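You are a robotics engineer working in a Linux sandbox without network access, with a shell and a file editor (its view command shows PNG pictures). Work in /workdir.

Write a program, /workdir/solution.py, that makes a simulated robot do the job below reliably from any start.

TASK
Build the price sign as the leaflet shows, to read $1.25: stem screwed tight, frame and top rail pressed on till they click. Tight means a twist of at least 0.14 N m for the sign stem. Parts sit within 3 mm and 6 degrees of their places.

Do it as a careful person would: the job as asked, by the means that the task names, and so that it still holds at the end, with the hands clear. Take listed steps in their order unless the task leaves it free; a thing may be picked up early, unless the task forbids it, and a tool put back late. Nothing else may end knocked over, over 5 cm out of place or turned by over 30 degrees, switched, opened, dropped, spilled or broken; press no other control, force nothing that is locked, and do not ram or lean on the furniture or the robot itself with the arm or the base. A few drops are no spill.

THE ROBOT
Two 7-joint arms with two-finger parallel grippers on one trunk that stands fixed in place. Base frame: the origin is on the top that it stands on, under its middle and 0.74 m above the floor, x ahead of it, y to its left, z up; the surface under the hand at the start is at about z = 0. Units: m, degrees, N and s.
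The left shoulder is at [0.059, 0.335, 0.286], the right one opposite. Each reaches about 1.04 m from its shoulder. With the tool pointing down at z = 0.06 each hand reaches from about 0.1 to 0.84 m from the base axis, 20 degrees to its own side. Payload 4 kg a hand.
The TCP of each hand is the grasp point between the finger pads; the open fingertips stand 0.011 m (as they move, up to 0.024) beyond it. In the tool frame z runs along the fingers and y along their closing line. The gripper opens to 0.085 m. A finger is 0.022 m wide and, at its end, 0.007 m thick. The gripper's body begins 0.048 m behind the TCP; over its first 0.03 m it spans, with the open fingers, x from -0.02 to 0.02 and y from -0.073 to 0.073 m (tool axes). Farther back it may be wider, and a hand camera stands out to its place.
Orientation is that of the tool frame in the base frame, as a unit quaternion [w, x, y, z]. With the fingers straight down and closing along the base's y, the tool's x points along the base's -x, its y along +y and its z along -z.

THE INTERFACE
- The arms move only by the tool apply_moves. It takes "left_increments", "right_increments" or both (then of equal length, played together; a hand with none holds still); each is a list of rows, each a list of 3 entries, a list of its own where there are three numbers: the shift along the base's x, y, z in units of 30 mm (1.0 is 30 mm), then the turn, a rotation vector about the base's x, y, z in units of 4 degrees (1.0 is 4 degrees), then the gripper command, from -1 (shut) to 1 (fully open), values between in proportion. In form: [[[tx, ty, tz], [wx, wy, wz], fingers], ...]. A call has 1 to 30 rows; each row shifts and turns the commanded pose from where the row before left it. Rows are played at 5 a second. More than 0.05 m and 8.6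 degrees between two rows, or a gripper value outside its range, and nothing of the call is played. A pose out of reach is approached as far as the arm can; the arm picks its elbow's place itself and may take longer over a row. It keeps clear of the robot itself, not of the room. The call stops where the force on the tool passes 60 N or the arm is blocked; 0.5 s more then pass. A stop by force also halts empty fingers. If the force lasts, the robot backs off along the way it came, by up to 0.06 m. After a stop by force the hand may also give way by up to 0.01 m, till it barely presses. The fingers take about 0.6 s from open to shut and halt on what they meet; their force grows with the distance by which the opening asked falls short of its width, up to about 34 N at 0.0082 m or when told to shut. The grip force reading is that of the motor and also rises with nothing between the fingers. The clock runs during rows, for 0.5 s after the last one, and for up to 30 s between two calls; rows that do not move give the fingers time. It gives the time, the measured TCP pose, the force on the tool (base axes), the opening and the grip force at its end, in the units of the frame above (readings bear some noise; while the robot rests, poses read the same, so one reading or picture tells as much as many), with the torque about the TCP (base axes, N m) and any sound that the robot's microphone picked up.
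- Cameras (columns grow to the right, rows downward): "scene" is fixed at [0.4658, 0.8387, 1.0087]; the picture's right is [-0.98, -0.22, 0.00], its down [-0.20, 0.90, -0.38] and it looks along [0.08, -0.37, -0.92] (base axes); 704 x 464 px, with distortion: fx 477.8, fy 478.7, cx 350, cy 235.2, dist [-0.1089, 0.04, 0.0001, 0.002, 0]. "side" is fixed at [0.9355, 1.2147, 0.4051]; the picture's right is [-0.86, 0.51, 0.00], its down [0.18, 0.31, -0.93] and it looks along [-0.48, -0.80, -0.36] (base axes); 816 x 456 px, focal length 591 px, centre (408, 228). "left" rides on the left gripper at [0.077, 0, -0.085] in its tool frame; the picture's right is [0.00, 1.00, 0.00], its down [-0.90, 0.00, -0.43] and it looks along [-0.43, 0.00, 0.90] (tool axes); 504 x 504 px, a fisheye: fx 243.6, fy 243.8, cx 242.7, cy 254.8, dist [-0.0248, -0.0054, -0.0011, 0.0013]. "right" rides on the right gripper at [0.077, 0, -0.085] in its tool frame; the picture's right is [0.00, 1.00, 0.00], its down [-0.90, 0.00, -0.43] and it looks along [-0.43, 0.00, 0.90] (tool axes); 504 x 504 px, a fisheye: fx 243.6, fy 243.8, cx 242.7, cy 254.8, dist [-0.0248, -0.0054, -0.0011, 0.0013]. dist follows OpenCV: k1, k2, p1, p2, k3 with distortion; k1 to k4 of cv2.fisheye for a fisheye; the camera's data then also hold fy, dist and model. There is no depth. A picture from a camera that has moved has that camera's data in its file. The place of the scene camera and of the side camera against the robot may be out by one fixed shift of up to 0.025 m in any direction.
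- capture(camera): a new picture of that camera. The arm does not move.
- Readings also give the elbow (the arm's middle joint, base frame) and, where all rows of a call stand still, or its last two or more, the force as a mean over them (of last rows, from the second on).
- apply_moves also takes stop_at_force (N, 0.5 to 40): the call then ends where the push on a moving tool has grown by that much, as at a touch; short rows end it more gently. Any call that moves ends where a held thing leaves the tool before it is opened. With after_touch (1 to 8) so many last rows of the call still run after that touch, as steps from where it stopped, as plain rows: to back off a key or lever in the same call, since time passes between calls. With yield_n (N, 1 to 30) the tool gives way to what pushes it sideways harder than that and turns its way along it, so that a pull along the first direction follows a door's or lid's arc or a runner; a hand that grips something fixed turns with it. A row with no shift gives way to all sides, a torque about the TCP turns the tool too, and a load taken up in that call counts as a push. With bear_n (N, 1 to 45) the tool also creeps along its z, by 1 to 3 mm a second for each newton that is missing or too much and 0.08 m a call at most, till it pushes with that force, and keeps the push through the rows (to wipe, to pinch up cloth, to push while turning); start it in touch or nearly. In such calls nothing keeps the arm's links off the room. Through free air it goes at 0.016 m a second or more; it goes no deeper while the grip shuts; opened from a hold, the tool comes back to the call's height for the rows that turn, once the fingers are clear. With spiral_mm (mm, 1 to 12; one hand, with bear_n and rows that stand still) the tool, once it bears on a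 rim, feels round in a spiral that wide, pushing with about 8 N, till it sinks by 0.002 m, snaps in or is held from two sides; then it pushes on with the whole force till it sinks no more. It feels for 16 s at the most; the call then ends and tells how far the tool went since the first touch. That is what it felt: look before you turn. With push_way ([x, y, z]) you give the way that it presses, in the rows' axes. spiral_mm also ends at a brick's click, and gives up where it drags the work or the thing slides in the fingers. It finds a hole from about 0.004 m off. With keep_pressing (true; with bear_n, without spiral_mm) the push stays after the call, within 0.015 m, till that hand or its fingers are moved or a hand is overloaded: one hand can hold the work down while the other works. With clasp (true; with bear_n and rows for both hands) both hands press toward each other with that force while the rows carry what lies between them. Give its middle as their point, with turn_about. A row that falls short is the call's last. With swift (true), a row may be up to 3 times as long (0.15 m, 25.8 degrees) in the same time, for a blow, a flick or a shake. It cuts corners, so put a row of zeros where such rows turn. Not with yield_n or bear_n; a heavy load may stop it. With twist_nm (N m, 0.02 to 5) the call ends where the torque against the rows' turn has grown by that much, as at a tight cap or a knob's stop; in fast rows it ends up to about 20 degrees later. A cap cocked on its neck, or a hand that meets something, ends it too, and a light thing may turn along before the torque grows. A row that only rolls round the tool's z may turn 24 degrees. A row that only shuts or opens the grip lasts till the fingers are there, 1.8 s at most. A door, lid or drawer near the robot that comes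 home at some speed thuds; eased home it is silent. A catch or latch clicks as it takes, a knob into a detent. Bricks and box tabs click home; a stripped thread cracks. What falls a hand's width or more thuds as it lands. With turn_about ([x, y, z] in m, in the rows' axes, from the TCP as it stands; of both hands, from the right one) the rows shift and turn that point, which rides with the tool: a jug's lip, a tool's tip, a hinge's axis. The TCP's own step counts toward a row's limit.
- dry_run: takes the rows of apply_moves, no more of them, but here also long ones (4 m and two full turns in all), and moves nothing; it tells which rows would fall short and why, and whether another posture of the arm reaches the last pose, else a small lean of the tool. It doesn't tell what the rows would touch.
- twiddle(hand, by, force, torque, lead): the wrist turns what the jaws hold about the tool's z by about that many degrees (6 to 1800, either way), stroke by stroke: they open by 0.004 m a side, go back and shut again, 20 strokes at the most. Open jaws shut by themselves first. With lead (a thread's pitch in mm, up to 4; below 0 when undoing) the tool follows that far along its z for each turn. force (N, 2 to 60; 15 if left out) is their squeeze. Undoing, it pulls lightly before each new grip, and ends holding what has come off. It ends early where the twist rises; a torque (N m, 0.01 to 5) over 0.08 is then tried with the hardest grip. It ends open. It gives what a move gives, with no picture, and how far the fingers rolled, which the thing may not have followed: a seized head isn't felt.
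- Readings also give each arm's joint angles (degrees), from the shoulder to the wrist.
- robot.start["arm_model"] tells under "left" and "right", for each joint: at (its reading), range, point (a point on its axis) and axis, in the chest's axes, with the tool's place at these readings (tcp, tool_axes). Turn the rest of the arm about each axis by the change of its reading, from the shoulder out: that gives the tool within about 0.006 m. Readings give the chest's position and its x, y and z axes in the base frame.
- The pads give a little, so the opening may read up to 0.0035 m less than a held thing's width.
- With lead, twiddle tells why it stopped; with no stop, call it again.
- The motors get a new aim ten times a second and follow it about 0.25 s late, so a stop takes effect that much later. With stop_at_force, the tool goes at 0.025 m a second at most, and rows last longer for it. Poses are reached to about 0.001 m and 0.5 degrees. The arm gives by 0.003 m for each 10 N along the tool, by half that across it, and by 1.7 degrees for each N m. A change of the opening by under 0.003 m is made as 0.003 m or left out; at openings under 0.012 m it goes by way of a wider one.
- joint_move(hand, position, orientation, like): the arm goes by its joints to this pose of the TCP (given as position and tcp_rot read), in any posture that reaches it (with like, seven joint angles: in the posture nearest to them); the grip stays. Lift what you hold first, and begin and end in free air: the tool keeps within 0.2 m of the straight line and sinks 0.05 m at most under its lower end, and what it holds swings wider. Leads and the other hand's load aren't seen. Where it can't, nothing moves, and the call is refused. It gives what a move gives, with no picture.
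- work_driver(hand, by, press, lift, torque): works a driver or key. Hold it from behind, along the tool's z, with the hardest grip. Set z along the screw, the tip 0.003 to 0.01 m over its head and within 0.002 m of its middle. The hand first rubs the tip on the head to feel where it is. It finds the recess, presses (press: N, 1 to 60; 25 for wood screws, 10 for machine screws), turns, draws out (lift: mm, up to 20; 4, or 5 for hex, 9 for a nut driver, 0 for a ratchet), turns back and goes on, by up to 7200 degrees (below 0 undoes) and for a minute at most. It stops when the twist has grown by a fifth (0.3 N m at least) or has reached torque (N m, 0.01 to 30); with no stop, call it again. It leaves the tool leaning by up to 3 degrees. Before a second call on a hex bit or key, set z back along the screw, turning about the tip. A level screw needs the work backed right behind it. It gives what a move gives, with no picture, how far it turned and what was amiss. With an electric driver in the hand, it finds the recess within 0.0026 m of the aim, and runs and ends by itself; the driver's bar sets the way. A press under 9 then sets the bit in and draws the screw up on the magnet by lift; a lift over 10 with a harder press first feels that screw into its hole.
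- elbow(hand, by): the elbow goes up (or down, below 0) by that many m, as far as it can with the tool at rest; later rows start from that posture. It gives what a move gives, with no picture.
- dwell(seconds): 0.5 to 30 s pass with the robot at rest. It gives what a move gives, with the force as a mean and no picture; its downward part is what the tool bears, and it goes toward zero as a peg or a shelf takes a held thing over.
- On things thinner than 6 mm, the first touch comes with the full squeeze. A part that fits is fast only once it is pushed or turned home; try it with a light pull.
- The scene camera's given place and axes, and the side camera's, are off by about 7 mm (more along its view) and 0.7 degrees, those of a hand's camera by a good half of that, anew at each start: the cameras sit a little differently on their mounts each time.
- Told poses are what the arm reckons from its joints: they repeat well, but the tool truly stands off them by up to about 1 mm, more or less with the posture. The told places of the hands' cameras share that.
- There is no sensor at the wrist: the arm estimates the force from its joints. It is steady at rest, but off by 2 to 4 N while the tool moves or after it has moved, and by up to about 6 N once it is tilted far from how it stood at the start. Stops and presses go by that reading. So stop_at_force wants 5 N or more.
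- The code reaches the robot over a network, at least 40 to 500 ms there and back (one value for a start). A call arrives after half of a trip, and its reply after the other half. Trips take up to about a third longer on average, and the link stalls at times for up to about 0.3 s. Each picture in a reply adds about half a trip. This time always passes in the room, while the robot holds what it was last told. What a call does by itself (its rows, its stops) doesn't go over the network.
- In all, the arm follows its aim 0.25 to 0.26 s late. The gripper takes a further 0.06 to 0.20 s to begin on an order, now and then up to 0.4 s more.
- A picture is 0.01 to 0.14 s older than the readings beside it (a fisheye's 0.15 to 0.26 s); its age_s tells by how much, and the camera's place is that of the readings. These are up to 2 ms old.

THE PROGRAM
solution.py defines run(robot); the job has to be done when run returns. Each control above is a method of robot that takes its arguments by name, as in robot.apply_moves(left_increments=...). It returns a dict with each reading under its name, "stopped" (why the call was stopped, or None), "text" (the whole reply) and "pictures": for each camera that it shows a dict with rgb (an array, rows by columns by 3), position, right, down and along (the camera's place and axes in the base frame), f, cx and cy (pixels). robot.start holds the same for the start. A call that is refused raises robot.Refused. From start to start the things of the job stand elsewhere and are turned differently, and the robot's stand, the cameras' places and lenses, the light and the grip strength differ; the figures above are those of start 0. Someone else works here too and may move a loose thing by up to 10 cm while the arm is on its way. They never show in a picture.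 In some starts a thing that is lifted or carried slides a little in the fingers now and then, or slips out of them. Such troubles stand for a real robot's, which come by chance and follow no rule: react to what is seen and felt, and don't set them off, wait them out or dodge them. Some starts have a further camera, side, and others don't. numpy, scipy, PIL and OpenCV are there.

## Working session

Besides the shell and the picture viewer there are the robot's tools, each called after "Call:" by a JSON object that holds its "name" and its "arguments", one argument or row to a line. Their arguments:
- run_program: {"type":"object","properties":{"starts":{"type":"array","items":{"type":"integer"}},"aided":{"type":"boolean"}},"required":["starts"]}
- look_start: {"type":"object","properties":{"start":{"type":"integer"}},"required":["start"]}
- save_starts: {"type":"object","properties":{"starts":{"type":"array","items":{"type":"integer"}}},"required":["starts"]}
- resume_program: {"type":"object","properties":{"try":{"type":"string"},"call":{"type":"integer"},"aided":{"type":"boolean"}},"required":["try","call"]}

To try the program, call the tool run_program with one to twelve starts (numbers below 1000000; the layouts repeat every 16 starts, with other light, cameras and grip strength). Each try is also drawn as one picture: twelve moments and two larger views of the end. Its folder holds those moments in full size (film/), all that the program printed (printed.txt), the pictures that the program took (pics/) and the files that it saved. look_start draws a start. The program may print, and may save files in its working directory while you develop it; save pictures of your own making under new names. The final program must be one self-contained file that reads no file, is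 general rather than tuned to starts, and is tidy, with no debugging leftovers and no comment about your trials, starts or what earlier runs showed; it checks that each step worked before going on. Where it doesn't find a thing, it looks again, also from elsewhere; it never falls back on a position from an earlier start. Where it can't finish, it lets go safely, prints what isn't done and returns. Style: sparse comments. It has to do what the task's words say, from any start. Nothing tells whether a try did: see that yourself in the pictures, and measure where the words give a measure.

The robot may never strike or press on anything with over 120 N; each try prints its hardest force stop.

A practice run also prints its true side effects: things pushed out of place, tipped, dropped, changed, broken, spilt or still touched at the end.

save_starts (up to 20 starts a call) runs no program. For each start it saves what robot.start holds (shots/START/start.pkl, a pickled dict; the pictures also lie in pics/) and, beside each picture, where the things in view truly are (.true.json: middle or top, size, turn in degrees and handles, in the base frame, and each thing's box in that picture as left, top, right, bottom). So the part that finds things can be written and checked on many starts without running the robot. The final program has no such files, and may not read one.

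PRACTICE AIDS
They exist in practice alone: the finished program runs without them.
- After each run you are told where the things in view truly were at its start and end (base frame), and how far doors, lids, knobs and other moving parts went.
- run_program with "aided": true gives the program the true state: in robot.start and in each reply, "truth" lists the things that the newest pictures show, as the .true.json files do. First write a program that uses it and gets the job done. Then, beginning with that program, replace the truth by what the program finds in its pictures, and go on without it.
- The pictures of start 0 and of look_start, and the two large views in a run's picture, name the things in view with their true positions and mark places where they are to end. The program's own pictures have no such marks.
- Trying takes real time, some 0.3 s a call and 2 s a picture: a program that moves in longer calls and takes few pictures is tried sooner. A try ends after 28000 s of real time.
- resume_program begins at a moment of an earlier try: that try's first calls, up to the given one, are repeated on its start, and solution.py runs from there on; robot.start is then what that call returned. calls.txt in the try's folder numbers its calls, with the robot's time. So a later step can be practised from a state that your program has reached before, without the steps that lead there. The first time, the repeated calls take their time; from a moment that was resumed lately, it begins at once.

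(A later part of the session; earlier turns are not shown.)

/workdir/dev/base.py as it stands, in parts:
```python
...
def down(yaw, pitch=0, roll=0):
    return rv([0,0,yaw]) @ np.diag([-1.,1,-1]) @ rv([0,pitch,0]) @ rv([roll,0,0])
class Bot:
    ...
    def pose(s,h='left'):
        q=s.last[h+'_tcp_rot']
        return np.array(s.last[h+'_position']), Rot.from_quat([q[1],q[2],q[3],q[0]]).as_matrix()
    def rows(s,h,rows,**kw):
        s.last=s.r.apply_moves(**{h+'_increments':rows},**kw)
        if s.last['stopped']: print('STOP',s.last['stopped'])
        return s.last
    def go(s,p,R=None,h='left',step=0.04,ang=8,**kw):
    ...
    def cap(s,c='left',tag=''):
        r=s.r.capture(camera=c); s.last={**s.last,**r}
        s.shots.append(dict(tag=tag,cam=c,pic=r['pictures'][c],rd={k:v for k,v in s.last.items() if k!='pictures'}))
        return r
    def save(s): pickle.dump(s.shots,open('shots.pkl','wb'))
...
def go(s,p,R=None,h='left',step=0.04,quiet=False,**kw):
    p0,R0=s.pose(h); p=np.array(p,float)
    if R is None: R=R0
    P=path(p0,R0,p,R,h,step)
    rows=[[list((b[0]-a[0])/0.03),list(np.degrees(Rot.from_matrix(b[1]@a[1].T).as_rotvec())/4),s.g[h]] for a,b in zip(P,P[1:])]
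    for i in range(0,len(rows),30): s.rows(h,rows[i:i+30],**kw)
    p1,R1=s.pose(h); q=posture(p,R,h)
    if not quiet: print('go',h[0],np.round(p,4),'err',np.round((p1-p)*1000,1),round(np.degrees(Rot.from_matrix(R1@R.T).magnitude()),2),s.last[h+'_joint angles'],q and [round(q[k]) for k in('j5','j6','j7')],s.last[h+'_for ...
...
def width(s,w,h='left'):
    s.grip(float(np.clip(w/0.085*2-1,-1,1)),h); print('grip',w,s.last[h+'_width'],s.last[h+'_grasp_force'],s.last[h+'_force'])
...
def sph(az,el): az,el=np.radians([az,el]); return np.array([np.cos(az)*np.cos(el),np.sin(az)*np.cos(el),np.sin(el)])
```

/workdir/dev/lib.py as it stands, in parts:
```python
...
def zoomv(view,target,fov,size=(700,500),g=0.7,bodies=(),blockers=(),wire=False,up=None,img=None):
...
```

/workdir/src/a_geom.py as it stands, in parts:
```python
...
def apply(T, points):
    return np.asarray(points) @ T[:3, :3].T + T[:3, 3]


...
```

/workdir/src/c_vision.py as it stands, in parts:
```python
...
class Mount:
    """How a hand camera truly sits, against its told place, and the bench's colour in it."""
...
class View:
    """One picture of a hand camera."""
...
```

```bash
cd /workdir; head -22 runs/011_start0/printed.txt | cut -c1-420
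```

```text
go l [0.6035 0.4315 0.0748] err [-0.1 -0.3  0. ] 0.34 [-3.9, 46.3, 12.1, 82.0, -10.8, 52.6, -26.0] [0, 52, -35] [-0.9, -0.8, -1.8]
go l [0.6035 0.4315 0.0668] err [0.6 0.2 0. ] 0.47 [-3.9, 47.4, 12.1, 81.6, -11.1, 52.4, -26.4] [0, 51, -35] [-1.5, -1.0, -0.6]
grip 0 0.024 33.7 [0.5, -2.1, 0.6]
   TRUE [('sign stem', [0.603, 0.431, 0.056], 102.0, 0), ('sign foot', [0.603, 0.431, 0.016], 148.0, 0)]
STOP stopped in row 5 (left hand): the torque grew by the amount asked; the commanded pose is now the measured one
   stopped in row 5 (left hand): the torque grew by the amount asked; the commanded pose is now the measured one | ['t: 183.7', 'left_position: [0.6041, 0.4311, 0.0667]', 'left_force: [0.1, -1.2, 0.5]', 'left_moment: [-0.05, -0.15, -0.04]', 'left_width: 0.024']
   TRUE [('sign stem', [0.603, 0.431, 0.056], 101.0, 0), ('sign foot', [0.603, 0.431, 0.016], 148.0, 0)]
   None | ['t: 187.9', 'left_position: [0.6058, 0.4319, 0.066]', 'left_force: [-1.6, -1.7, 9.3]', 'left_moment: [0.09, -0.19, 0.36]', 'left_width: 0.0231']
   TRUE [('sign stem', [0.603, 0.431, 0.056], 100.0, 0), ('sign foot', [0.603, 0.431, 0.016], 148.0, 0)]
grip 0.05 0.05 0.1 [-1.1, -1.0, -1.0]
go l [0.6058 0.4319 0.1659] err [-2.1 -0.3 -6.9] 0.64 [-3.9, 40.3, 12.5, 76.4, -9.2, 64.4, -26.9] [0, 65, -35] [0.5, -1.8, -0.1]
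   None | ['t: 193.2', 'left_position: [0.6042, 0.4311, 0.1589]', 'left_force: [0.5, -2.0, 0.4]', 'left_moment: [0.11, -0.03, 0.06]', 'left_width: 0.05', 'left hand out of reach, approached as far as the arm can: row 1']
   TRUE [('sign stem', [0.603, 0.431, 0.056], 100.0, 0), ('sign foot', [0.603, 0.431, 0.016], 148.0, 0), ('sign frame', [0.778, 0.56, 0.059], -129.0, 0)]
grip 0.035 0.0352 0.0 [0.5, -1.9, 0.4]
go l [0.7733 0.5542 0.1707] err [ 0.   0.1 -1.8] 0.4 [-6.1, 57.7, 19.9, 42.8, -5.5, 65.1, -34.9] [14, 65, -43] [-0.2, -0.6, 1.0]
go l [0.7733 0.5542 0.0707] err [ 0.  -0.8  1.1] 0.4 [-5.3, 62.2, 19.2, 51.9, -5.9, 51.1, -35.7] [16, 53, -47] [1.1, 0.5, 1.7]
grip 0 0.0121 33.8 [1.2, 0.4, 2.2]
go l [0.7733 0.5542 0.1907] err [0.  0.7 0.2] 0.3 [-6.4, 56.3, 19.6, 41.8, -5.2, 66.6, -34.4] [13, 68, -42] [0.8, -0.6, -1.7]
   None | ['t: 204.7', 'left_position: [0.7733, 0.5549, 0.1905]', 'left_force: [0.5, -0.5, -0.5]', 'left_mean force: [0.52, -0.49, -0.52]', 'left_moment: [-0.07, 0.04, -0.02]', 'left_width: 0.0121']
   TRUE [('sign frame', [0.778, 0.562, 0.178], -129.0, 0)]
go l [0.5977 0.4257 0.1907] err [-1.1  0.5  0.9] 0.5 [12.4, 29.4, 22.5, 95.3, 2.7, 41.9, -40.7] [20, 43, -56] [1.7, -0.9, 0.6]
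go l [0.5977 0.4257 0.1627] err [ 0.9 -0.2 -1.2] 0.18 [12.2, 31.9, 22.2, 97.7, 2.2, 36.7, -41.3] [22, 39, -58] [0.6, 0.2, -1.5]
```

View /workdir/runs/011_start0/film.png

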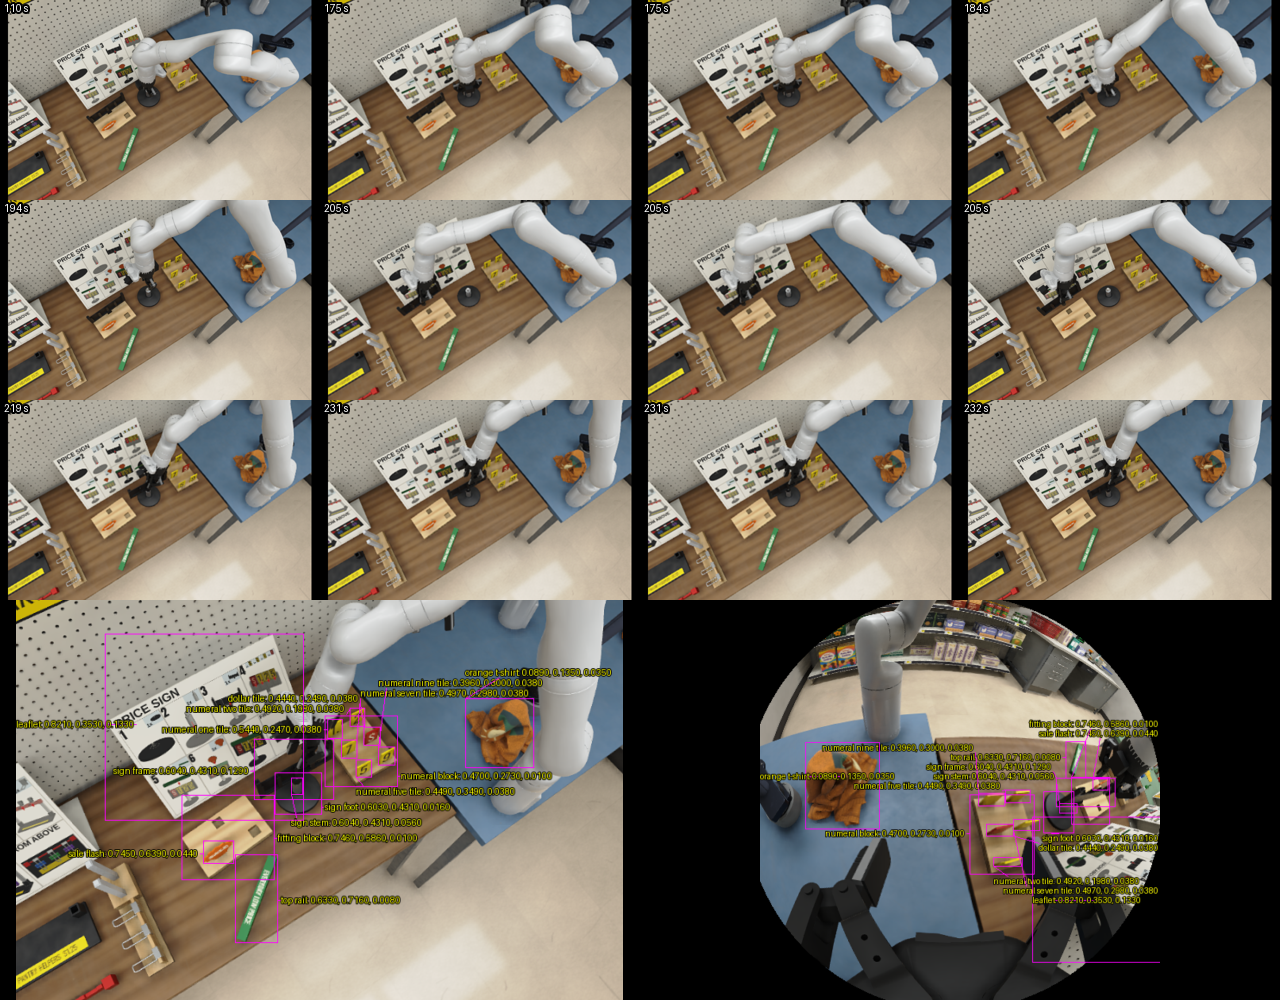

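```bash
cd /workdir; cat runs/011_start0/calls.txt | sed -n 33,70p | tr '\n' ';'; cat > dev/e7.py <<'EOF'
def run(robot):
    b=Bot(robot); T={}
    def truth(*ns,cam='right'):
        r=b.cap(cam); t={t['name']:t for t in r['truth']}; T.update(t)
        print('   TRUE',[(n,t[n]['centre'],t[n]['yaw'],t[n]['tilt']) for n in ns if n in t])
        return t
    def show(r):
        b.last=r; print('  ',r['stopped'],r['left_position'],r['left_force'],r['left_width'],r.get('heard'))
    b.g['left']=-1
    still=[[[0,0,0],[0,0,0],-1]]
    r=b.rows('left',still*5,bear_n=25,push_way=[0,0,-1]); show(r); print(r['text']); print(list(r))
    show(b.rows('left',still*3))
    show(b.rows('left',[[[0,0,0.1],[0,0,0],-1]]*1))
    show(b.rows('left',[[[0,0,-0.1],[0,0,0],-1]]*1))
    show(b.rows('left',still*5,bear_n=25,push_way=[0,0,-1]))
    b.width(0.035); show(b.last); g=b.g['left']
    show(b.rows('left',[[[0,0,0],[0,0,0],g]]*3))
    for k in range(3): show(b.rows('left',[[[0,0,0.2],[0,0,0],g]]*1))
    p,R=b.pose(); b.go(p+[0,0,0.1],R)
    truth('sign frame')
    f=T['sign frame']; ex=sph(f['yaw'],0); up=np.array([0,0,1.]); o=np.array([*f['centre'][:2],0.075])
    for name,x in (('dollar tile',-0.06825),('numeral one tile',-0.02275),('numeral two tile',0.02275),('numeral five tile',0.06825)):
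        t=T[name]; c=np.array([*t['centre'][:2],0.005]); R=down(t['yaw']); hold=0.048+0.024
        b.width(0.02)
        b.go(c+[0,0,0.28],R); b.go(c+[0,0,0.13],R); b.cap(tag='above '+name); b.go(c+up*hold,R); b.width(0); b.go(c+[0,0,0.28],R); b.cap(tag='held '+name)
        q=o+ex*x+up*(0.028+hold); R=down(f['yaw'])
        b.go(q+up*0.09,R); b.go(q+up*0.052,R); b.cap(tag='over slot'); truth(name)
        b.go(q-up*0.002,R,stop_at_force=8); show(b.last); b.width(0.016); p,R=b.pose(); b.go(p+up*0.1,R); truth(name,'sign frame')
    b.save()
EOF
cat dev/base.py dev/e7.py > solution.py
```

```text
33 178.7 s apply_moves;34 179.8 s apply_moves;35 181.3 s apply_moves;36 181.6 s capture;37 183.7 s apply_moves;38 184.1 s capture;39 187.9 s apply_moves;40 188.3 s capture;41 190.5 s apply_moves;42 192.0 s apply_moves;43 193.2 s elbow;44 193.6 s capture;45 195.1 s apply_moves;46 197.4 s apply_moves;47 197.8 s capture;48 199.6 s apply_moves;49 201.1 s apply_moves;50 202.7 s apply_moves;51 204.7 s dwell;52 205.0 s capture;53 205.6 s capture;54 207.9 s apply_moves;55 209.2 s apply_moves;56 209.6 s capture;57 210.2 s capture;58 218.9 s apply_moves;59 219.3 s capture;60 221.4 s apply_moves;61 221.8 s capture;62 223.9 s apply_moves;63 224.2 s capture;64 226.3 s apply_moves;65 226.8 s capture;66 229.3 s apply_moves;67 230.8 s apply_moves;68 231.2 s capture;
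```

Call:
{"name": "resume_program", "arguments": {
  "try": "011_start0",
  "call": 59,
  "aided": true
}}

```text
start 0: the program ran to its end; ended at 330 s after 76 calls; force stops 0; side effects: none; picture: runs/012_start0/film.png
truly, at the start (base frame, m): sign foot middle [0.603, 0.432, 0.016], turned 150.0 degrees; sale flash middle [0.745, 0.639, 0.044], turned -129.0 degrees; dollar tile middle [0.444, 0.249, 0.038], turned -137.0 degrees; numeral one tile middle [0.544, 0.247, 0.038], turned -137.0 degrees; numeral two tile middle [0.492, 0.198, 0.038], turned -137.0 degrees; numeral five tile middle [0.449, 0.349, 0.038], turned -137.0 degrees; sign stem middle [0.471, 0.576, 0.012], turned 78.0 degrees; sign frame middle [0.778, 0.56, 0.059], turned -129.0 degrees; top rail middle [0.633, 0.716, 0.008], turned -96.0 degrees; numeral nine tile middle [0.396, 0.3, 0.038], turned -137.0 degrees; numeral block middle [0.47, 0.273, 0.01], turned -137.0 degrees; numeral seven tile middle [0.497, 0.298, 0.038], turned -137.0 degrees; orange t-shirt middle [0.089, 0.135, 0.035], its own corners (two of the hem, then the upper outer ends) [[0.007, 0.193, 0.002], [0.052, 0.114, 0.001], [0.088, 0.036, 0.001], [0.12, 0.222, 0.001]], the middle of its top edge [0.185, 0.094, 0.01], 22% lying open
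truly, at the end (base frame, m): sign foot middle [0.603, 0.431, 0.016], turned 148.0 degrees; sale flash middle [0.745, 0.639, 0.044], turned -130.0 degrees; dollar tile middle [0.419, 0.276, 0.021], turned -137.0 degrees; numeral one tile middle [0.619, 0.447, 0.136], turned -135.0 degrees; numeral two tile middle [0.587, 0.416, 0.136], turned -135.0 degrees; numeral five tile middle [0.555, 0.383, 0.136], turned -135.0 degrees; sign stem middle [0.603, 0.431, 0.056], turned 100.0 degrees; sign frame middle [0.603, 0.431, 0.129], turned -135.0 degrees; top rail middle [0.633, 0.716, 0.008], turned -96.0 degrees; numeral seven tile middle [0.493, 0.3, 0.038], turned -137.0 degrees; numeral nine tile middle [0.393, 0.302, 0.038], turned -137.0 degrees; numeral block middle [0.467, 0.276, 0.01], turned -137.0 degrees; leaflet middle [0.821, 0.353, 0.133], turned -133.0 degrees; orange t-shirt middle [0.089, 0.135, 0.035], its own corners (two of the hem, then the upper outer ends) [[0.007, 0.193, 0.002], [0.052, 0.114, 0.001], [0.088, 0.036, 0.001], [0.12, 0.222, 0.001]], the middle of its top edge [0.185, 0.094, 0.01], 22% lying open; fitting block middle [0.746, 0.586, 0.01], turned -130.0 degrees
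 -135.0, 0)]
STOP stopped in row 2 (left hand): the force on the tool changed by as much as was asked; the commanded pose now lies on the row's line, as far along as the tool got
go l [0.5869 0.4149 0.173 ] err [0.7 0.2 2.6] 0.18 [1.1, 37.2, 17.9, 79.8, -11.6, 64.8, -26.6] [0, 64, -36] [1.4, -1.9, 0.6]
   stopped in row 2 (left hand): the force on the tool changed by as much as was asked; the commanded pose now lies on the row's line, as far along as the tool got [0.5876, 0.4151, 0.1756] [1.4, -1.9, 0.6] 0.0041 None
grip 0.016 0.016 0.0 [1.2, -1.8, -0.2]
go l [0.5875 0.4151 0.2755] err [-0.3  0.  -0.1] 0.11 [0.9, 32.7, 18.7, 68.6, -10.0, 80.4, -28.2] [0, 80, -36] [-1.9, 0.5, -0.1]
   TRUE [('numeral two tile', [0.587, 0.416, 0.136], -135.0, 0), ('sign frame', [0.603, 0.431, 0.129], -135.0, 0)]
grip 0.02 0.0201 0.0 [-1.9, 0.6, 0.2]
go l [0.447 0.351 0.285] err [-0.4  0.3  0.1] 0.13 [10.7, 12.2, 17.4, 97.2, -3.9, 71.1, -35.4] [0, 71, -41] [-2.0, 0.0, -0.6]
go l [0.447 0.351 0.135] err [ 0.  -0.4  0.8] 0.18 [8.1, 23.8, 15.2, 112.7, -8.8, 44.6, -30.9] [0, 44, -41] [-2.0, -0.7, 0.2]
go l [0.447 0.351 0.077] err [ 0.9  0.6 -0.8] 0.13 [6.0, 30.8, 12.9, 116.2, -11.9, 34.2, -28.0] [0, 34, -41] [-2.0, -0.9, 2.0]
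grip 0 0.0041 30.2 [-1.4, -1.2, 1.8]
go l [0.447 0.351 0.285] err [-0.8 -0.1  0.9] 0.35 [10.6, 12.3, 17.0, 97.0, -3.4, 71.4, -36.0] [0, 71, -41] [-0.2, 0.7, -0.3]
go l [0.5547 0.3827 0.265 ] err [ 0.7  0.4 -0.8] 0.35 [4.5, 28.0, 17.5, 78.3, -8.4, 75.0, -31.3] [0, 74, -39] [-1.8, -1.5, -1.3]
go l [0.5547 0.3827 0.227 ] err [-0.   0.8  0.2] 0.26 [4.6, 29.5, 17.3, 83.1, -8.9, 68.7, -31.3] [0, 68, -39] [-0.4, 0.4, -0.7]
   TRUE [('numeral five tile', [0.554, 0.384, 0.189], -135.0, 0)]
STOP stopped in row 2 (left hand): the force on the tool changed by as much as was asked; the commanded pose now lies on the row's line, as far along as the tool got
go l [0.5547 0.3827 0.173 ] err [ 0.6 -0.   2. ] 0.49 [4.0, 32.5, 16.4, 88.4, -10.3, 60.1, -30.1] [0, 60, -39] [3.0, 0.8, 1.2]
   stopped in row 2 (left hand): the force on the tool changed by as much as was asked; the commanded pose now lies on the row's line, as far along as the tool got [0.5553, 0.3827, 0.175] [3.0, 0.8, 1.2] 0.0041 None
grip 0.016 0.016 0.0 [0.9, -0.7, 0.2]
go l [0.5546 0.3816 0.2746] err [-0.2 -0.3  0.9] 0.11 [4.4, 27.3, 17.3, 77.3, -8.3, 76.6, -32.1] [0, 76, -39] [-0.9, -0.6, -0.5]
   TRUE [('numeral five tile', [0.555, 0.383, 0.136], -135.0, 0), ('sign frame', [0.603, 0.431, 0.129], -135.0, 0)]
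```

```bash
cd /workdir; head -72 runs/012_start0/printed.txt | cut -c1-250
```

```text
   None [0.5975, 0.4247, 0.1413] [-1.5, -1.5, 24.7] 0.0121 snap
t: 221.4
left_position: [0.5975, 0.4247, 0.1413]
left_tcp_rot: [-0.066, 0.906, 0.376, 0.181]
left_force: [-1.5, -1.5, 24.7]
left_mean force: [0.66, -0.48, 17.58]
left_moment: [0.05, 0.8, 0.22]
left_width: 0.0121
left_grasp_force: 34.1
left_joint angles: [13.6, 33.0, 23.2, 101.9, 2.5, 29.6, -42.9]
left_elbow: [0.2861, 0.2819, 0.637]
right_position: [0.358, 0.0909, 0.2958]
right_tcp_rot: [-0.303, 0.404, 0.814, 0.286]
right_force: [-0.1, -1.3, 0.1]
right_mean force: [-0.22, -1.27, 0.03]
right_moment: [0.42, -0.37, 0.11]
right_width: 0.0852
right_grasp_force: 0.1
right_joint angles: [24.4, 23.7, -4.7, 100.0, -55.3, 62.1, 128.6]
right_elbow: [0.2161, -0.2653, 0.6711]
left joints allow a turn about the tool's z of: [270.0, -180.0]
chest position: [-0.0001, -0.0001, 0.2858]
chest axes: [[1.0, 0.0, 0.0004], [0.0, 1.0, 0.0003], [-0.0004, -0.0003, 1.0]]
heard: snap
stops so far: 1
['stopped', 'text', 't', 'left_position', 'left_tcp_rot', 'left_force', 'left_mean force', 'left_moment', 'left_width', 'left_grasp_force', 'left_joint angles', 'left_elbow', 'right_position', 'right_tcp_rot', 'right_force', 'right_mean force', 'righ
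   None [0.5975, 0.4247, 0.1413] [-1.3, -1.4, 24.4] 0.0121 None
   None [0.5974, 0.4247, 0.1413] [1.7, -1.0, 18.6] 0.0121 None
   None [0.5975, 0.4247, 0.1413] [-1.0, -1.3, 22.2] 0.0121 None
   None [0.5974, 0.4247, 0.1413] [-0.2, -0.8, 23.2] 0.0121 None
grip 0.035 0.0352 0.1 [0.6, -0.4, 0.5]
   None [0.5974, 0.4247, 0.1412] [0.6, -0.4, 0.5] 0.0352 None
   None [0.5975, 0.4247, 0.1413] [0.6, -0.4, 0.5] 0.0352 None
   None [0.594, 0.4229, 0.1331] [-0.2, -0.1, 1.4] 0.0352 None
   None [0.5942, 0.4233, 0.1388] [0.3, -1.4, -0.7] 0.0352 None
   None [0.5946, 0.4234, 0.1448] [0.1, -0.9, 0.3] 0.0352 None
go l [0.5946 0.4234 0.2448] err [-0.8  0.1 -0. ] 0.0 [14.5, 24.2, 24.2, 93.5, 4.0, 46.5, -41.1] [19, 49, -54] [1.1, -1.7, 0.3]
   TRUE [('sign frame', [0.603, 0.431, 0.129], -135.0, 0)]
grip 0.02 0.0201 0.1 [0.9, -2.0, 0.0]
go l [0.444 0.249 0.285] err [-0.8 -0.1  0.5] 0.14 [25.3, 12.8, 16.9, 96.4, -3.9, 71.3, -50.5] [0, 71, -56] [-2.2, -1.3, 0.8]
go l [0.444 0.249 0.135] err [ 0.8  0.  -0.4] 0.12 [22.5, 24.6, 14.6, 111.7, -8.6, 44.9, -46.1] [0, 44, -56] [-2.3, -0.1, 0.1]
go l [0.444 0.249 0.077] err [-0.3  0.1 -0.1] 0.04 [20.8, 31.1, 12.6, 115.3, -11.4, 34.8, -43.6] [0, 34, -56] [-0.5, -1.5, 0.1]
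grip 0 0.0041 29.5 [0.6, -2.6, -0.3]
STOP stopped in row 4 (left hand): the held thing left the tool; the commanded pose is now the measured one
go l [0.444 0.249 0.285] err [ -0.6   0.1 -87.3] 0.12 [24.0, 18.4, 15.9, 106.6, -6.0, 55.7, -48.4] [0, 71, -56] [-0.7, -1.5, -2.0]
go l [0.6513 0.4793 0.265 ] err [ 0.3 -0.6  1.3] 0.25 [-7.2, 44.8, 18.4, 47.7, -12.8, 88.9, -24.0] [0, 88, -31] [-1.4, -1.1, -0.3]
go l [0.6513 0.4793 0.227 ] err [ 0.1  0.9 -0.9] 0.31 [-6.9, 45.6, 18.1, 53.7, -12.9, 82.3, -23.8] [0, 82, -31] [-1.2, -0.3, -0.8]
   TRUE [('dollar tile', [0.42, 0.275, 0.021], -137.0, 90)]
go l [0.6513 0.4793 0.173 ] err [ 0.6 -0.3  0. ] 0.33 [-6.5, 47.5, 17.4, 59.8, -13.2, 74.4, -22.6] [0, 73, -31] [-0.9, -0.3, 2.1]
   None [0.6519, 0.479, 0.173] [-0.9, -0.3, 2.1] 0.0 None
grip 0.016 0.016 0.1 [-2.1, 0.6, 1.3]
go l [0.6518 0.479  0.2727] err [-0.5  0.2 -1.2] 0.0 [-7.6, 44.8, 17.8, 46.8, -12.4, 89.9, -24.3] [0, 89, -31] [-1.1, -2.0, -0.2]
   TRUE [('dollar tile', [0.42, 0.275, 0.021], -137.0, 90), ('sign frame', [0.603, 0.431, 0.129], -135.0, 0)]
grip 0.02 0.0201 0.0 [-1.8, -1.4, -0.6]
go l [0.543 0.247 0.285] err [ 0.2 -1.   1.2] 0.55 [19.6, 26.0, 15.9, 77.3, -7.1, 77.6, -47.1] [0, 77, -53] [-1.4, -0.5, -0.7]
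go l [0.543 0.247 0.135] err [-0.2  0.5 -1.7] 0.6 [19.2, 35.0, 15.4, 92.7, -11.1, 53.9, -42.3] [0, 53, -53] [-1.1, -0.9, -1.8]
go l [0.543 0.247 0.077] err [0.6 0.4 0.7] 0.18 [18.7, 40.0, 14.4, 95.9, -12.9, 45.8, -41.8] [0, 45, -53] [-0.6, -1.7, 0.2]
grip 0 0.0041 29.9 [-0.6, -2.0, 0.7]
go l [0.543 0.247 0.285] err [-0.2 -0.2  0.4] 0.21 [20.5, 26.0, 17.4, 77.5, -7.7, 77.5, -46.3] [0, 77, -53] [-0.9, -0.9, -1.0]
go l [0.6191 0.4471 0.265 ] err [-0.5  0.2 -1.5] 0.58 [-3.3, 38.8, 18.6, 59.8, -11.7, 83.5, -25.3] [0, 82, -34] [-1.3, -1.6, -1.3]
go l [0.6191 0.4471 0.227 ] err [ 0.9 -0.2  0.8] 0.37 [-2.6, 39.5, 18.5, 65.2, -11.7, 76.8, -25.5] [0, 76, -34] [-1.2, -0.6, -0.8]
   TRUE [('numeral one tile', [0.618, 0.447, 0.188], -135.0, 0)]
STOP stopped in row 2 (left hand): the force on the tool changed by as much as was asked; the commanded pose now lies on the row's line, as far along as the tool got
go l [0.6191 0.4471 0.173 ] err [ 0.1 -0.1  3.3] 0.26 [-2.9, 41.7, 17.6, 70.8, -12.6, 69.0, -24.3] [0, 68, -34] [0.1, -1.3, 2.5]
   stopped in row 2 (left hand): the force on the tool changed by as much as was asked; the commanded pose now lies on the row's line, as far along as the tool got [0.6192, 0.447, 0.1763] [0.1, -1.3, 2.5] 0.0041 None
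grip 0.016 0.016 0.0 [-1.2, -1.7, 1.9]
go l [0.6183 0.4468 0.2762] err [ 0.  -0.1 -0.1] 0.11 [-3.4, 37.9, 18.2, 59.0, -11.3, 84.4, -26.0] [0, 84, -34] [-1.1, 0.3, -0.5]
   TRUE [('numeral one tile', [0.619, 0.447, 0.136], -135.0, 0), ('sign frame', [0.603, 0.431, 0.129], -135.0, 0)]
grip 0.02 0.0201 0.0 [-0.9, 0.1, -0.7]
go l [0.49  0.199 0.285] err [ 0.4 -0.4 -0.3] 0.33 [26.9, 20.5, 14.3, 85.7, -4.8, 74.3, -55.1] [0, 74, -61] [0.6, -0.1, -0.9]
go l [0.49  0.199 0.135] err [ 0.3  1.  -0.2] 0.27 [24.9, 30.3, 12.2, 100.9, -8.3, 49.8, -51.9] [0, 49, -61] [0.2, -0.9, -1.2]
go l [0.49  0.199 0.077] err [-0.1 -0.6 -0.3] 0.27 [24.1, 36.1, 10.9, 104.1, -10.1, 40.8, -50.5] [0, 40, -61] [-0.2, -0.9, 0.7]
```

```bash
cd /workdir; cat dev/mont.py; cat > dev/t6.py <<'EOF'
from lib import *
S=pickle.load(open('/workdir/runs/012_start0/shots.pkl','rb'))
m=Mount(); ims=[]
for s in S:
    if s['tag'] in('held numeral one tile','above numeral two tile') or (s['tag']=='over slot' and len(ims)==2+0):
        pass
tags=[(i,s['tag']) for i,s in enumerate(S) if s['cam']=='left']; print(tags)
for i in (tags[3][0],tags[4][0],tags[8][0]):
    s=S[i]; v=View(s['pic'],s['rd']['left_width'],m)
    ims.append(zoomv(v,apply(v.tool,[0,0,0.03]),70,(440,520),up=-v.T[:3,1]))
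cv2.imwrite('/workdir/dev/m.png',np.hstack(ims))
EOF
cd dev && python t6.py
```

```text
import sys, numpy as np, cv2
def montage(ims, cols, out, labels=None):
    h=max(i.shape[0] for i in ims); w=max(i.shape[1] for i in ims)
    rows=(len(ims)+cols-1)//cols
    M=np.zeros((rows*h,cols*w,3),np.uint8)
    for k,i in enumerate(ims):
        i=i.copy()
        if labels: cv2.putText(i,str(labels[k]),(5,20),0,0.7,(255,0,255),2)
        M[(k//cols)*h:(k//cols)*h+i.shape[0],(k%cols)*w:(k%cols)*w+i.shape[1]]=i
    cv2.imwrite(out,M)
if __name__=='__main__':
    out=sys.argv[1]; cols=int(sys.argv[2])
    montage([cv2.imread(f) for f in sys.argv[3:]],cols,out,[str(i) for i in range(len(sys.argv)-3)])
[(1, 'above dollar tile'), (2, 'held dollar tile'), (3, 'over slot'), (6, 'above numeral one tile'), (7, 'held numeral one tile'), (8, 'over slot'), (11, 'above numeral two tile'), (12, 'held numeral two tile'), (13, 'over slot'), (16, 'above numeral five tile'), (17, 'held numeral five tile'), (18, 'over slot')]
```

View /workdir/dev/m.png

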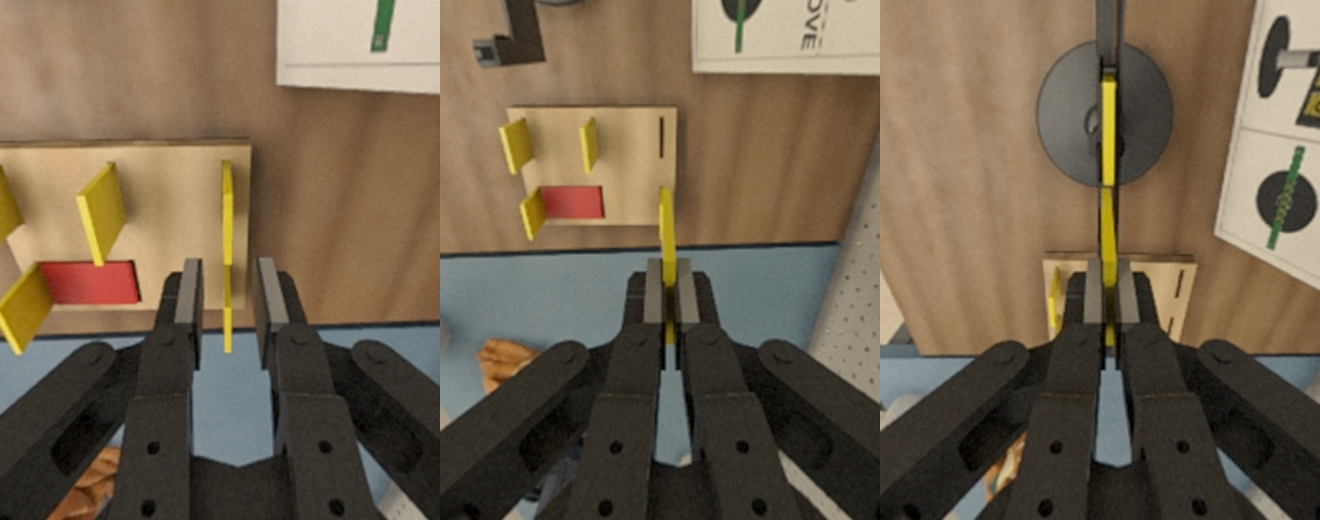

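```bash
cd /workdir; python - <<'EOF'
import pickle,numpy as np
np.set_printoptions(linewidth=200,precision=3,suppress=True)
s=pickle.load(open('shots/0/start.pkl','rb'))
print(list(s)); m=s['arm_model']; print(type(m),list(m)); 
for h in ('left','right'): print(h,m[h])
for i in range(16):
    s=pickle.load(open(f'shots/{i}/start.pkl','rb'))
    print(i,s['left_position'],s['left_tcp_rot'],s['left_joint angles'][4:],s['right_position'],s['right_joint angles'][4:],s['chest position'],list(s['pictures']))
EOF
```

```text
['stopped', 'text', 't', 'left_position', 'left_tcp_rot', 'left_force', 'left_moment', 'left_width', 'left_grasp_force', 'left_joint angles', 'left_elbow', 'right_position', 'right_tcp_rot', 'right_force', 'right_moment', 'right_width', 'right_grasp_force', 'right_joint angles', 'right_elbow', 'chest position', 'chest axes', 'pictures', 'arm_model']
<class 'dict'> ['left', 'right']
left {'at': [-10.11, 2.44, 14.85, 98.39, -0.67, 79.16, -154.91], 'range': [[-175.0, 175.0], [-126.0, 126.0], [-175.0, 175.0], [2.0, 145.0], [-175.0, 175.0], [-117.0, 117.0], [-175.0, 175.0]], 'point': [[0.06, 0.33, -0.1283], [0.0591, 0.3353, 0.0], [0.0667, 0.3431, 0.2102], [0.0782, 0.3389, 0.4203], [0.2664, 0.4199, 0.3814], [0.3608, 0.4639, 0.3617], [0.3611, 0.4637, 0.1942]], 'axis': [[0.0, 0.0, -1.0], [-0.1756, 0.9845, 0.0], [0.0419, 0.0075, 0.9991], [-0.4218, 0.9066, 0.0109], [0.8899, 0.4163, -0.1864], [-0.4238, 0.9057, -0.0006], [0.0019, 0.0002, -1.0]], 'slides': [False, False, False, False, False, False, False], 'tcp': [0.3614, 0.4638, 0.0522], 'tool_axes': [[-1.0, 0.0002, -0.0019], [0.0002, 1.0, 0.0002], [0.0019, 0.0002, -1.0]]}
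right {'at': [50.98, 26.26, 1.58, 79.47, -0.72, 74.28, 130.61], 'range': [[-175.0, 175.0], [-126.0, 126.0], [-175.0, 175.0], [2.0, 145.0], [-175.0, 175.0], [-117.0, 117.0], [-175.0, 175.0]], 'point': [[0.06, -0.33, -0.1283], [0.0642, -0.3334, 0.0], [0.1277, -0.2651, 0.1887], [0.1815, -0.1886, 0.3773], [0.3073, -0.0323, 0.3208], [0.3736, 0.0452, 0.2921], [0.3735, 0.0453, 0.1246]], 'axis': [[0.0, 0.0, 1.0], [-0.7769, 0.6296, 0.0], [-0.2786, -0.3437, -0.8968], [-0.761, 0.6486, -0.0122], [-0.6269, -0.7305, 0.2709], [-0.7589, 0.6512, -0.0001], [-0.0001, 0.0001, 1.0]], 'slides': [False, False, False, False, False, False, False], 'tcp': [0.3735, 0.0453, -0.0174], 'tool_axes': [[-1.0, 0.0005, -0.0001], [0.0005, 1.0, -0.0001], [0.0001, -0.0001, -1.0]]}
0 [0.3615, 0.4636, 0.3379] [0.001, 0.0, 1.0, 0.0] [-0.7, 79.2, -154.9] [0.3736, 0.0452, 0.2683] [-0.7, 74.3, 130.6] [0.0, 0.0, 0.2858] ['scene', 'right', 'left', 'side']
1 [0.3804, 0.5403, 0.347] [-0.002, 0.001, 1.0, 0.0] [-4.3, 82.3, -141.5] [0.3712, 0.0605, 0.2887] [-0.2, 78.5, 128.8] [0.0001, 0.0001, 0.2856] ['scene', 'right', 'left', 'side']
2 [0.4116, 0.6296, 0.2738] [0.0, 0.0, 1.0, 0.001] [-2.6, 73.1, -137.0] [0.371, 0.0616, 0.3049] [-0.3, 81.4, 128.8] [0.0, -0.0002, 0.2859] ['scene', 'right', 'left', 'side']
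3 [0.4071, 0.592, 0.3482] [-0.001, 0.0, 1.0, 0.0] [-8.8, 85.2, -134.3] [0.3761, 0.0081, 0.2458] [0.5, 68.5, 132.6] [0.0, -0.0001, 0.2858] ['scene', 'right', 'left', 'side']
4 [0.4441, 0.5146, 0.2997] [0.0, 0.001, 1.0, 0.0] [-11.7, 76.6, -142.2] [0.3752, 0.0262, 0.3063] [-0.2, 79.7, 131.8] [0.0001, -0.0001, 0.2857] ['scene', 'right', 'left', 'side']
5 [0.4538, 0.5916, 0.2513] [0.001, -0.001, 1.0, -0.002] [-10.2, 71.1, -137.2] [0.3724, 0.0486, 0.2731] [-0.6, 75.3, 130.2] [0.0001, 0.0, 0.2858] ['scene', 'right', 'left', 'side']
6 [0.4083, 0.6317, 0.2905] [0.0, 0.001, 1.0, 0.0] [-4.1, 76.0, -135.1] [0.3753, 0.0203, 0.2473] [0.5, 69.4, 131.7] [-0.0001, -0.0002, 0.2857] ['scene', 'right', 'left', 'side']
7 [0.4354, 0.6135, 0.2649] [-0.001, 0.003, 1.0, 0.0] [-7.7, 72.8, -135.6] [0.375, 0.0263, 0.2649] [0.0, 72.7, 131.7] [0.0, -0.0002, 0.2857] ['scene', 'right', 'left', 'side']
8 [0.4234, 0.4631, 0.3025] [0.0, 0.0, 1.0, 0.0] [-5.2, 74.4, -153.8] [0.375, 0.0284, 0.2996] [-0.3, 78.6, 131.7] [-0.0001, 0.0002, 0.2858] ['scene', 'right', 'left', 'side']
9 [0.4306, 0.6172, 0.2584] [0.001, -0.001, 1.0, 0.0] [-3.0, 71.0, -139.5] [0.3722, 0.0542, 0.3362] [-2.3, 86.4, 131.0] [-0.0001, -0.0, 0.2859] ['scene', 'right', 'left', 'side']
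10 [0.4541, 0.6, 0.2947] [0.001, 0.001, 1.0, 0.0] [-12.4, 78.9, -134.5] [0.3693, 0.0713, 0.2595] [-0.6, 74.4, 128.3] [0.0, 0.0003, 0.286] ['scene', 'right', 'left', 'side']
11 [0.4524, 0.6013, 0.239] [0.0, 0.0, 1.0, 0.0] [-11.4, 69.4, -135.0] [0.3746, 0.0374, 0.2743] [-0.2, 74.7, 130.8] [-0.0002, 0.0001, 0.2858] ['scene', 'right', 'left', 'side']
12 [0.415, 0.6284, 0.3155] [0.0, 0.0, 1.0, 0.001] [-10.4, 81.1, -130.3] [0.3749, 0.0274, 0.332] [-2.6, 84.4, 133.7] [-0.0, -0.0001, 0.2859] ['scene', 'right', 'left', 'side']
13 [0.3716, 0.5554, 0.3318] [0.001, -0.001, 1.0, 0.001] [-3.9, 79.3, -139.6] [0.3746, 0.0386, 0.3216] [-0.5, 82.8, 131.0] [0.0, -0.0001, 0.2857] ['scene', 'right', 'left', 'side']
14 [0.4322, 0.5695, 0.344] [0.0, 0.0, 1.0, 0.0] [-11.2, 85.2, -136.4] [0.3746, 0.0353, 0.2896] [-0.1, 77.2, 131.0] [-0.0, -0.0001, 0.2858] ['scene', 'right', 'left', 'side']
15 [0.4379, 0.5291, 0.3325] [-0.001, 0.0, 1.0, 0.0] [-9.4, 82.1, -142.5] [0.3743, 0.0378, 0.2632] [0.4, 73.1, 130.3] [0.0, 0.0001, 0.2858] ['scene', 'right', 'left', 'side']
```

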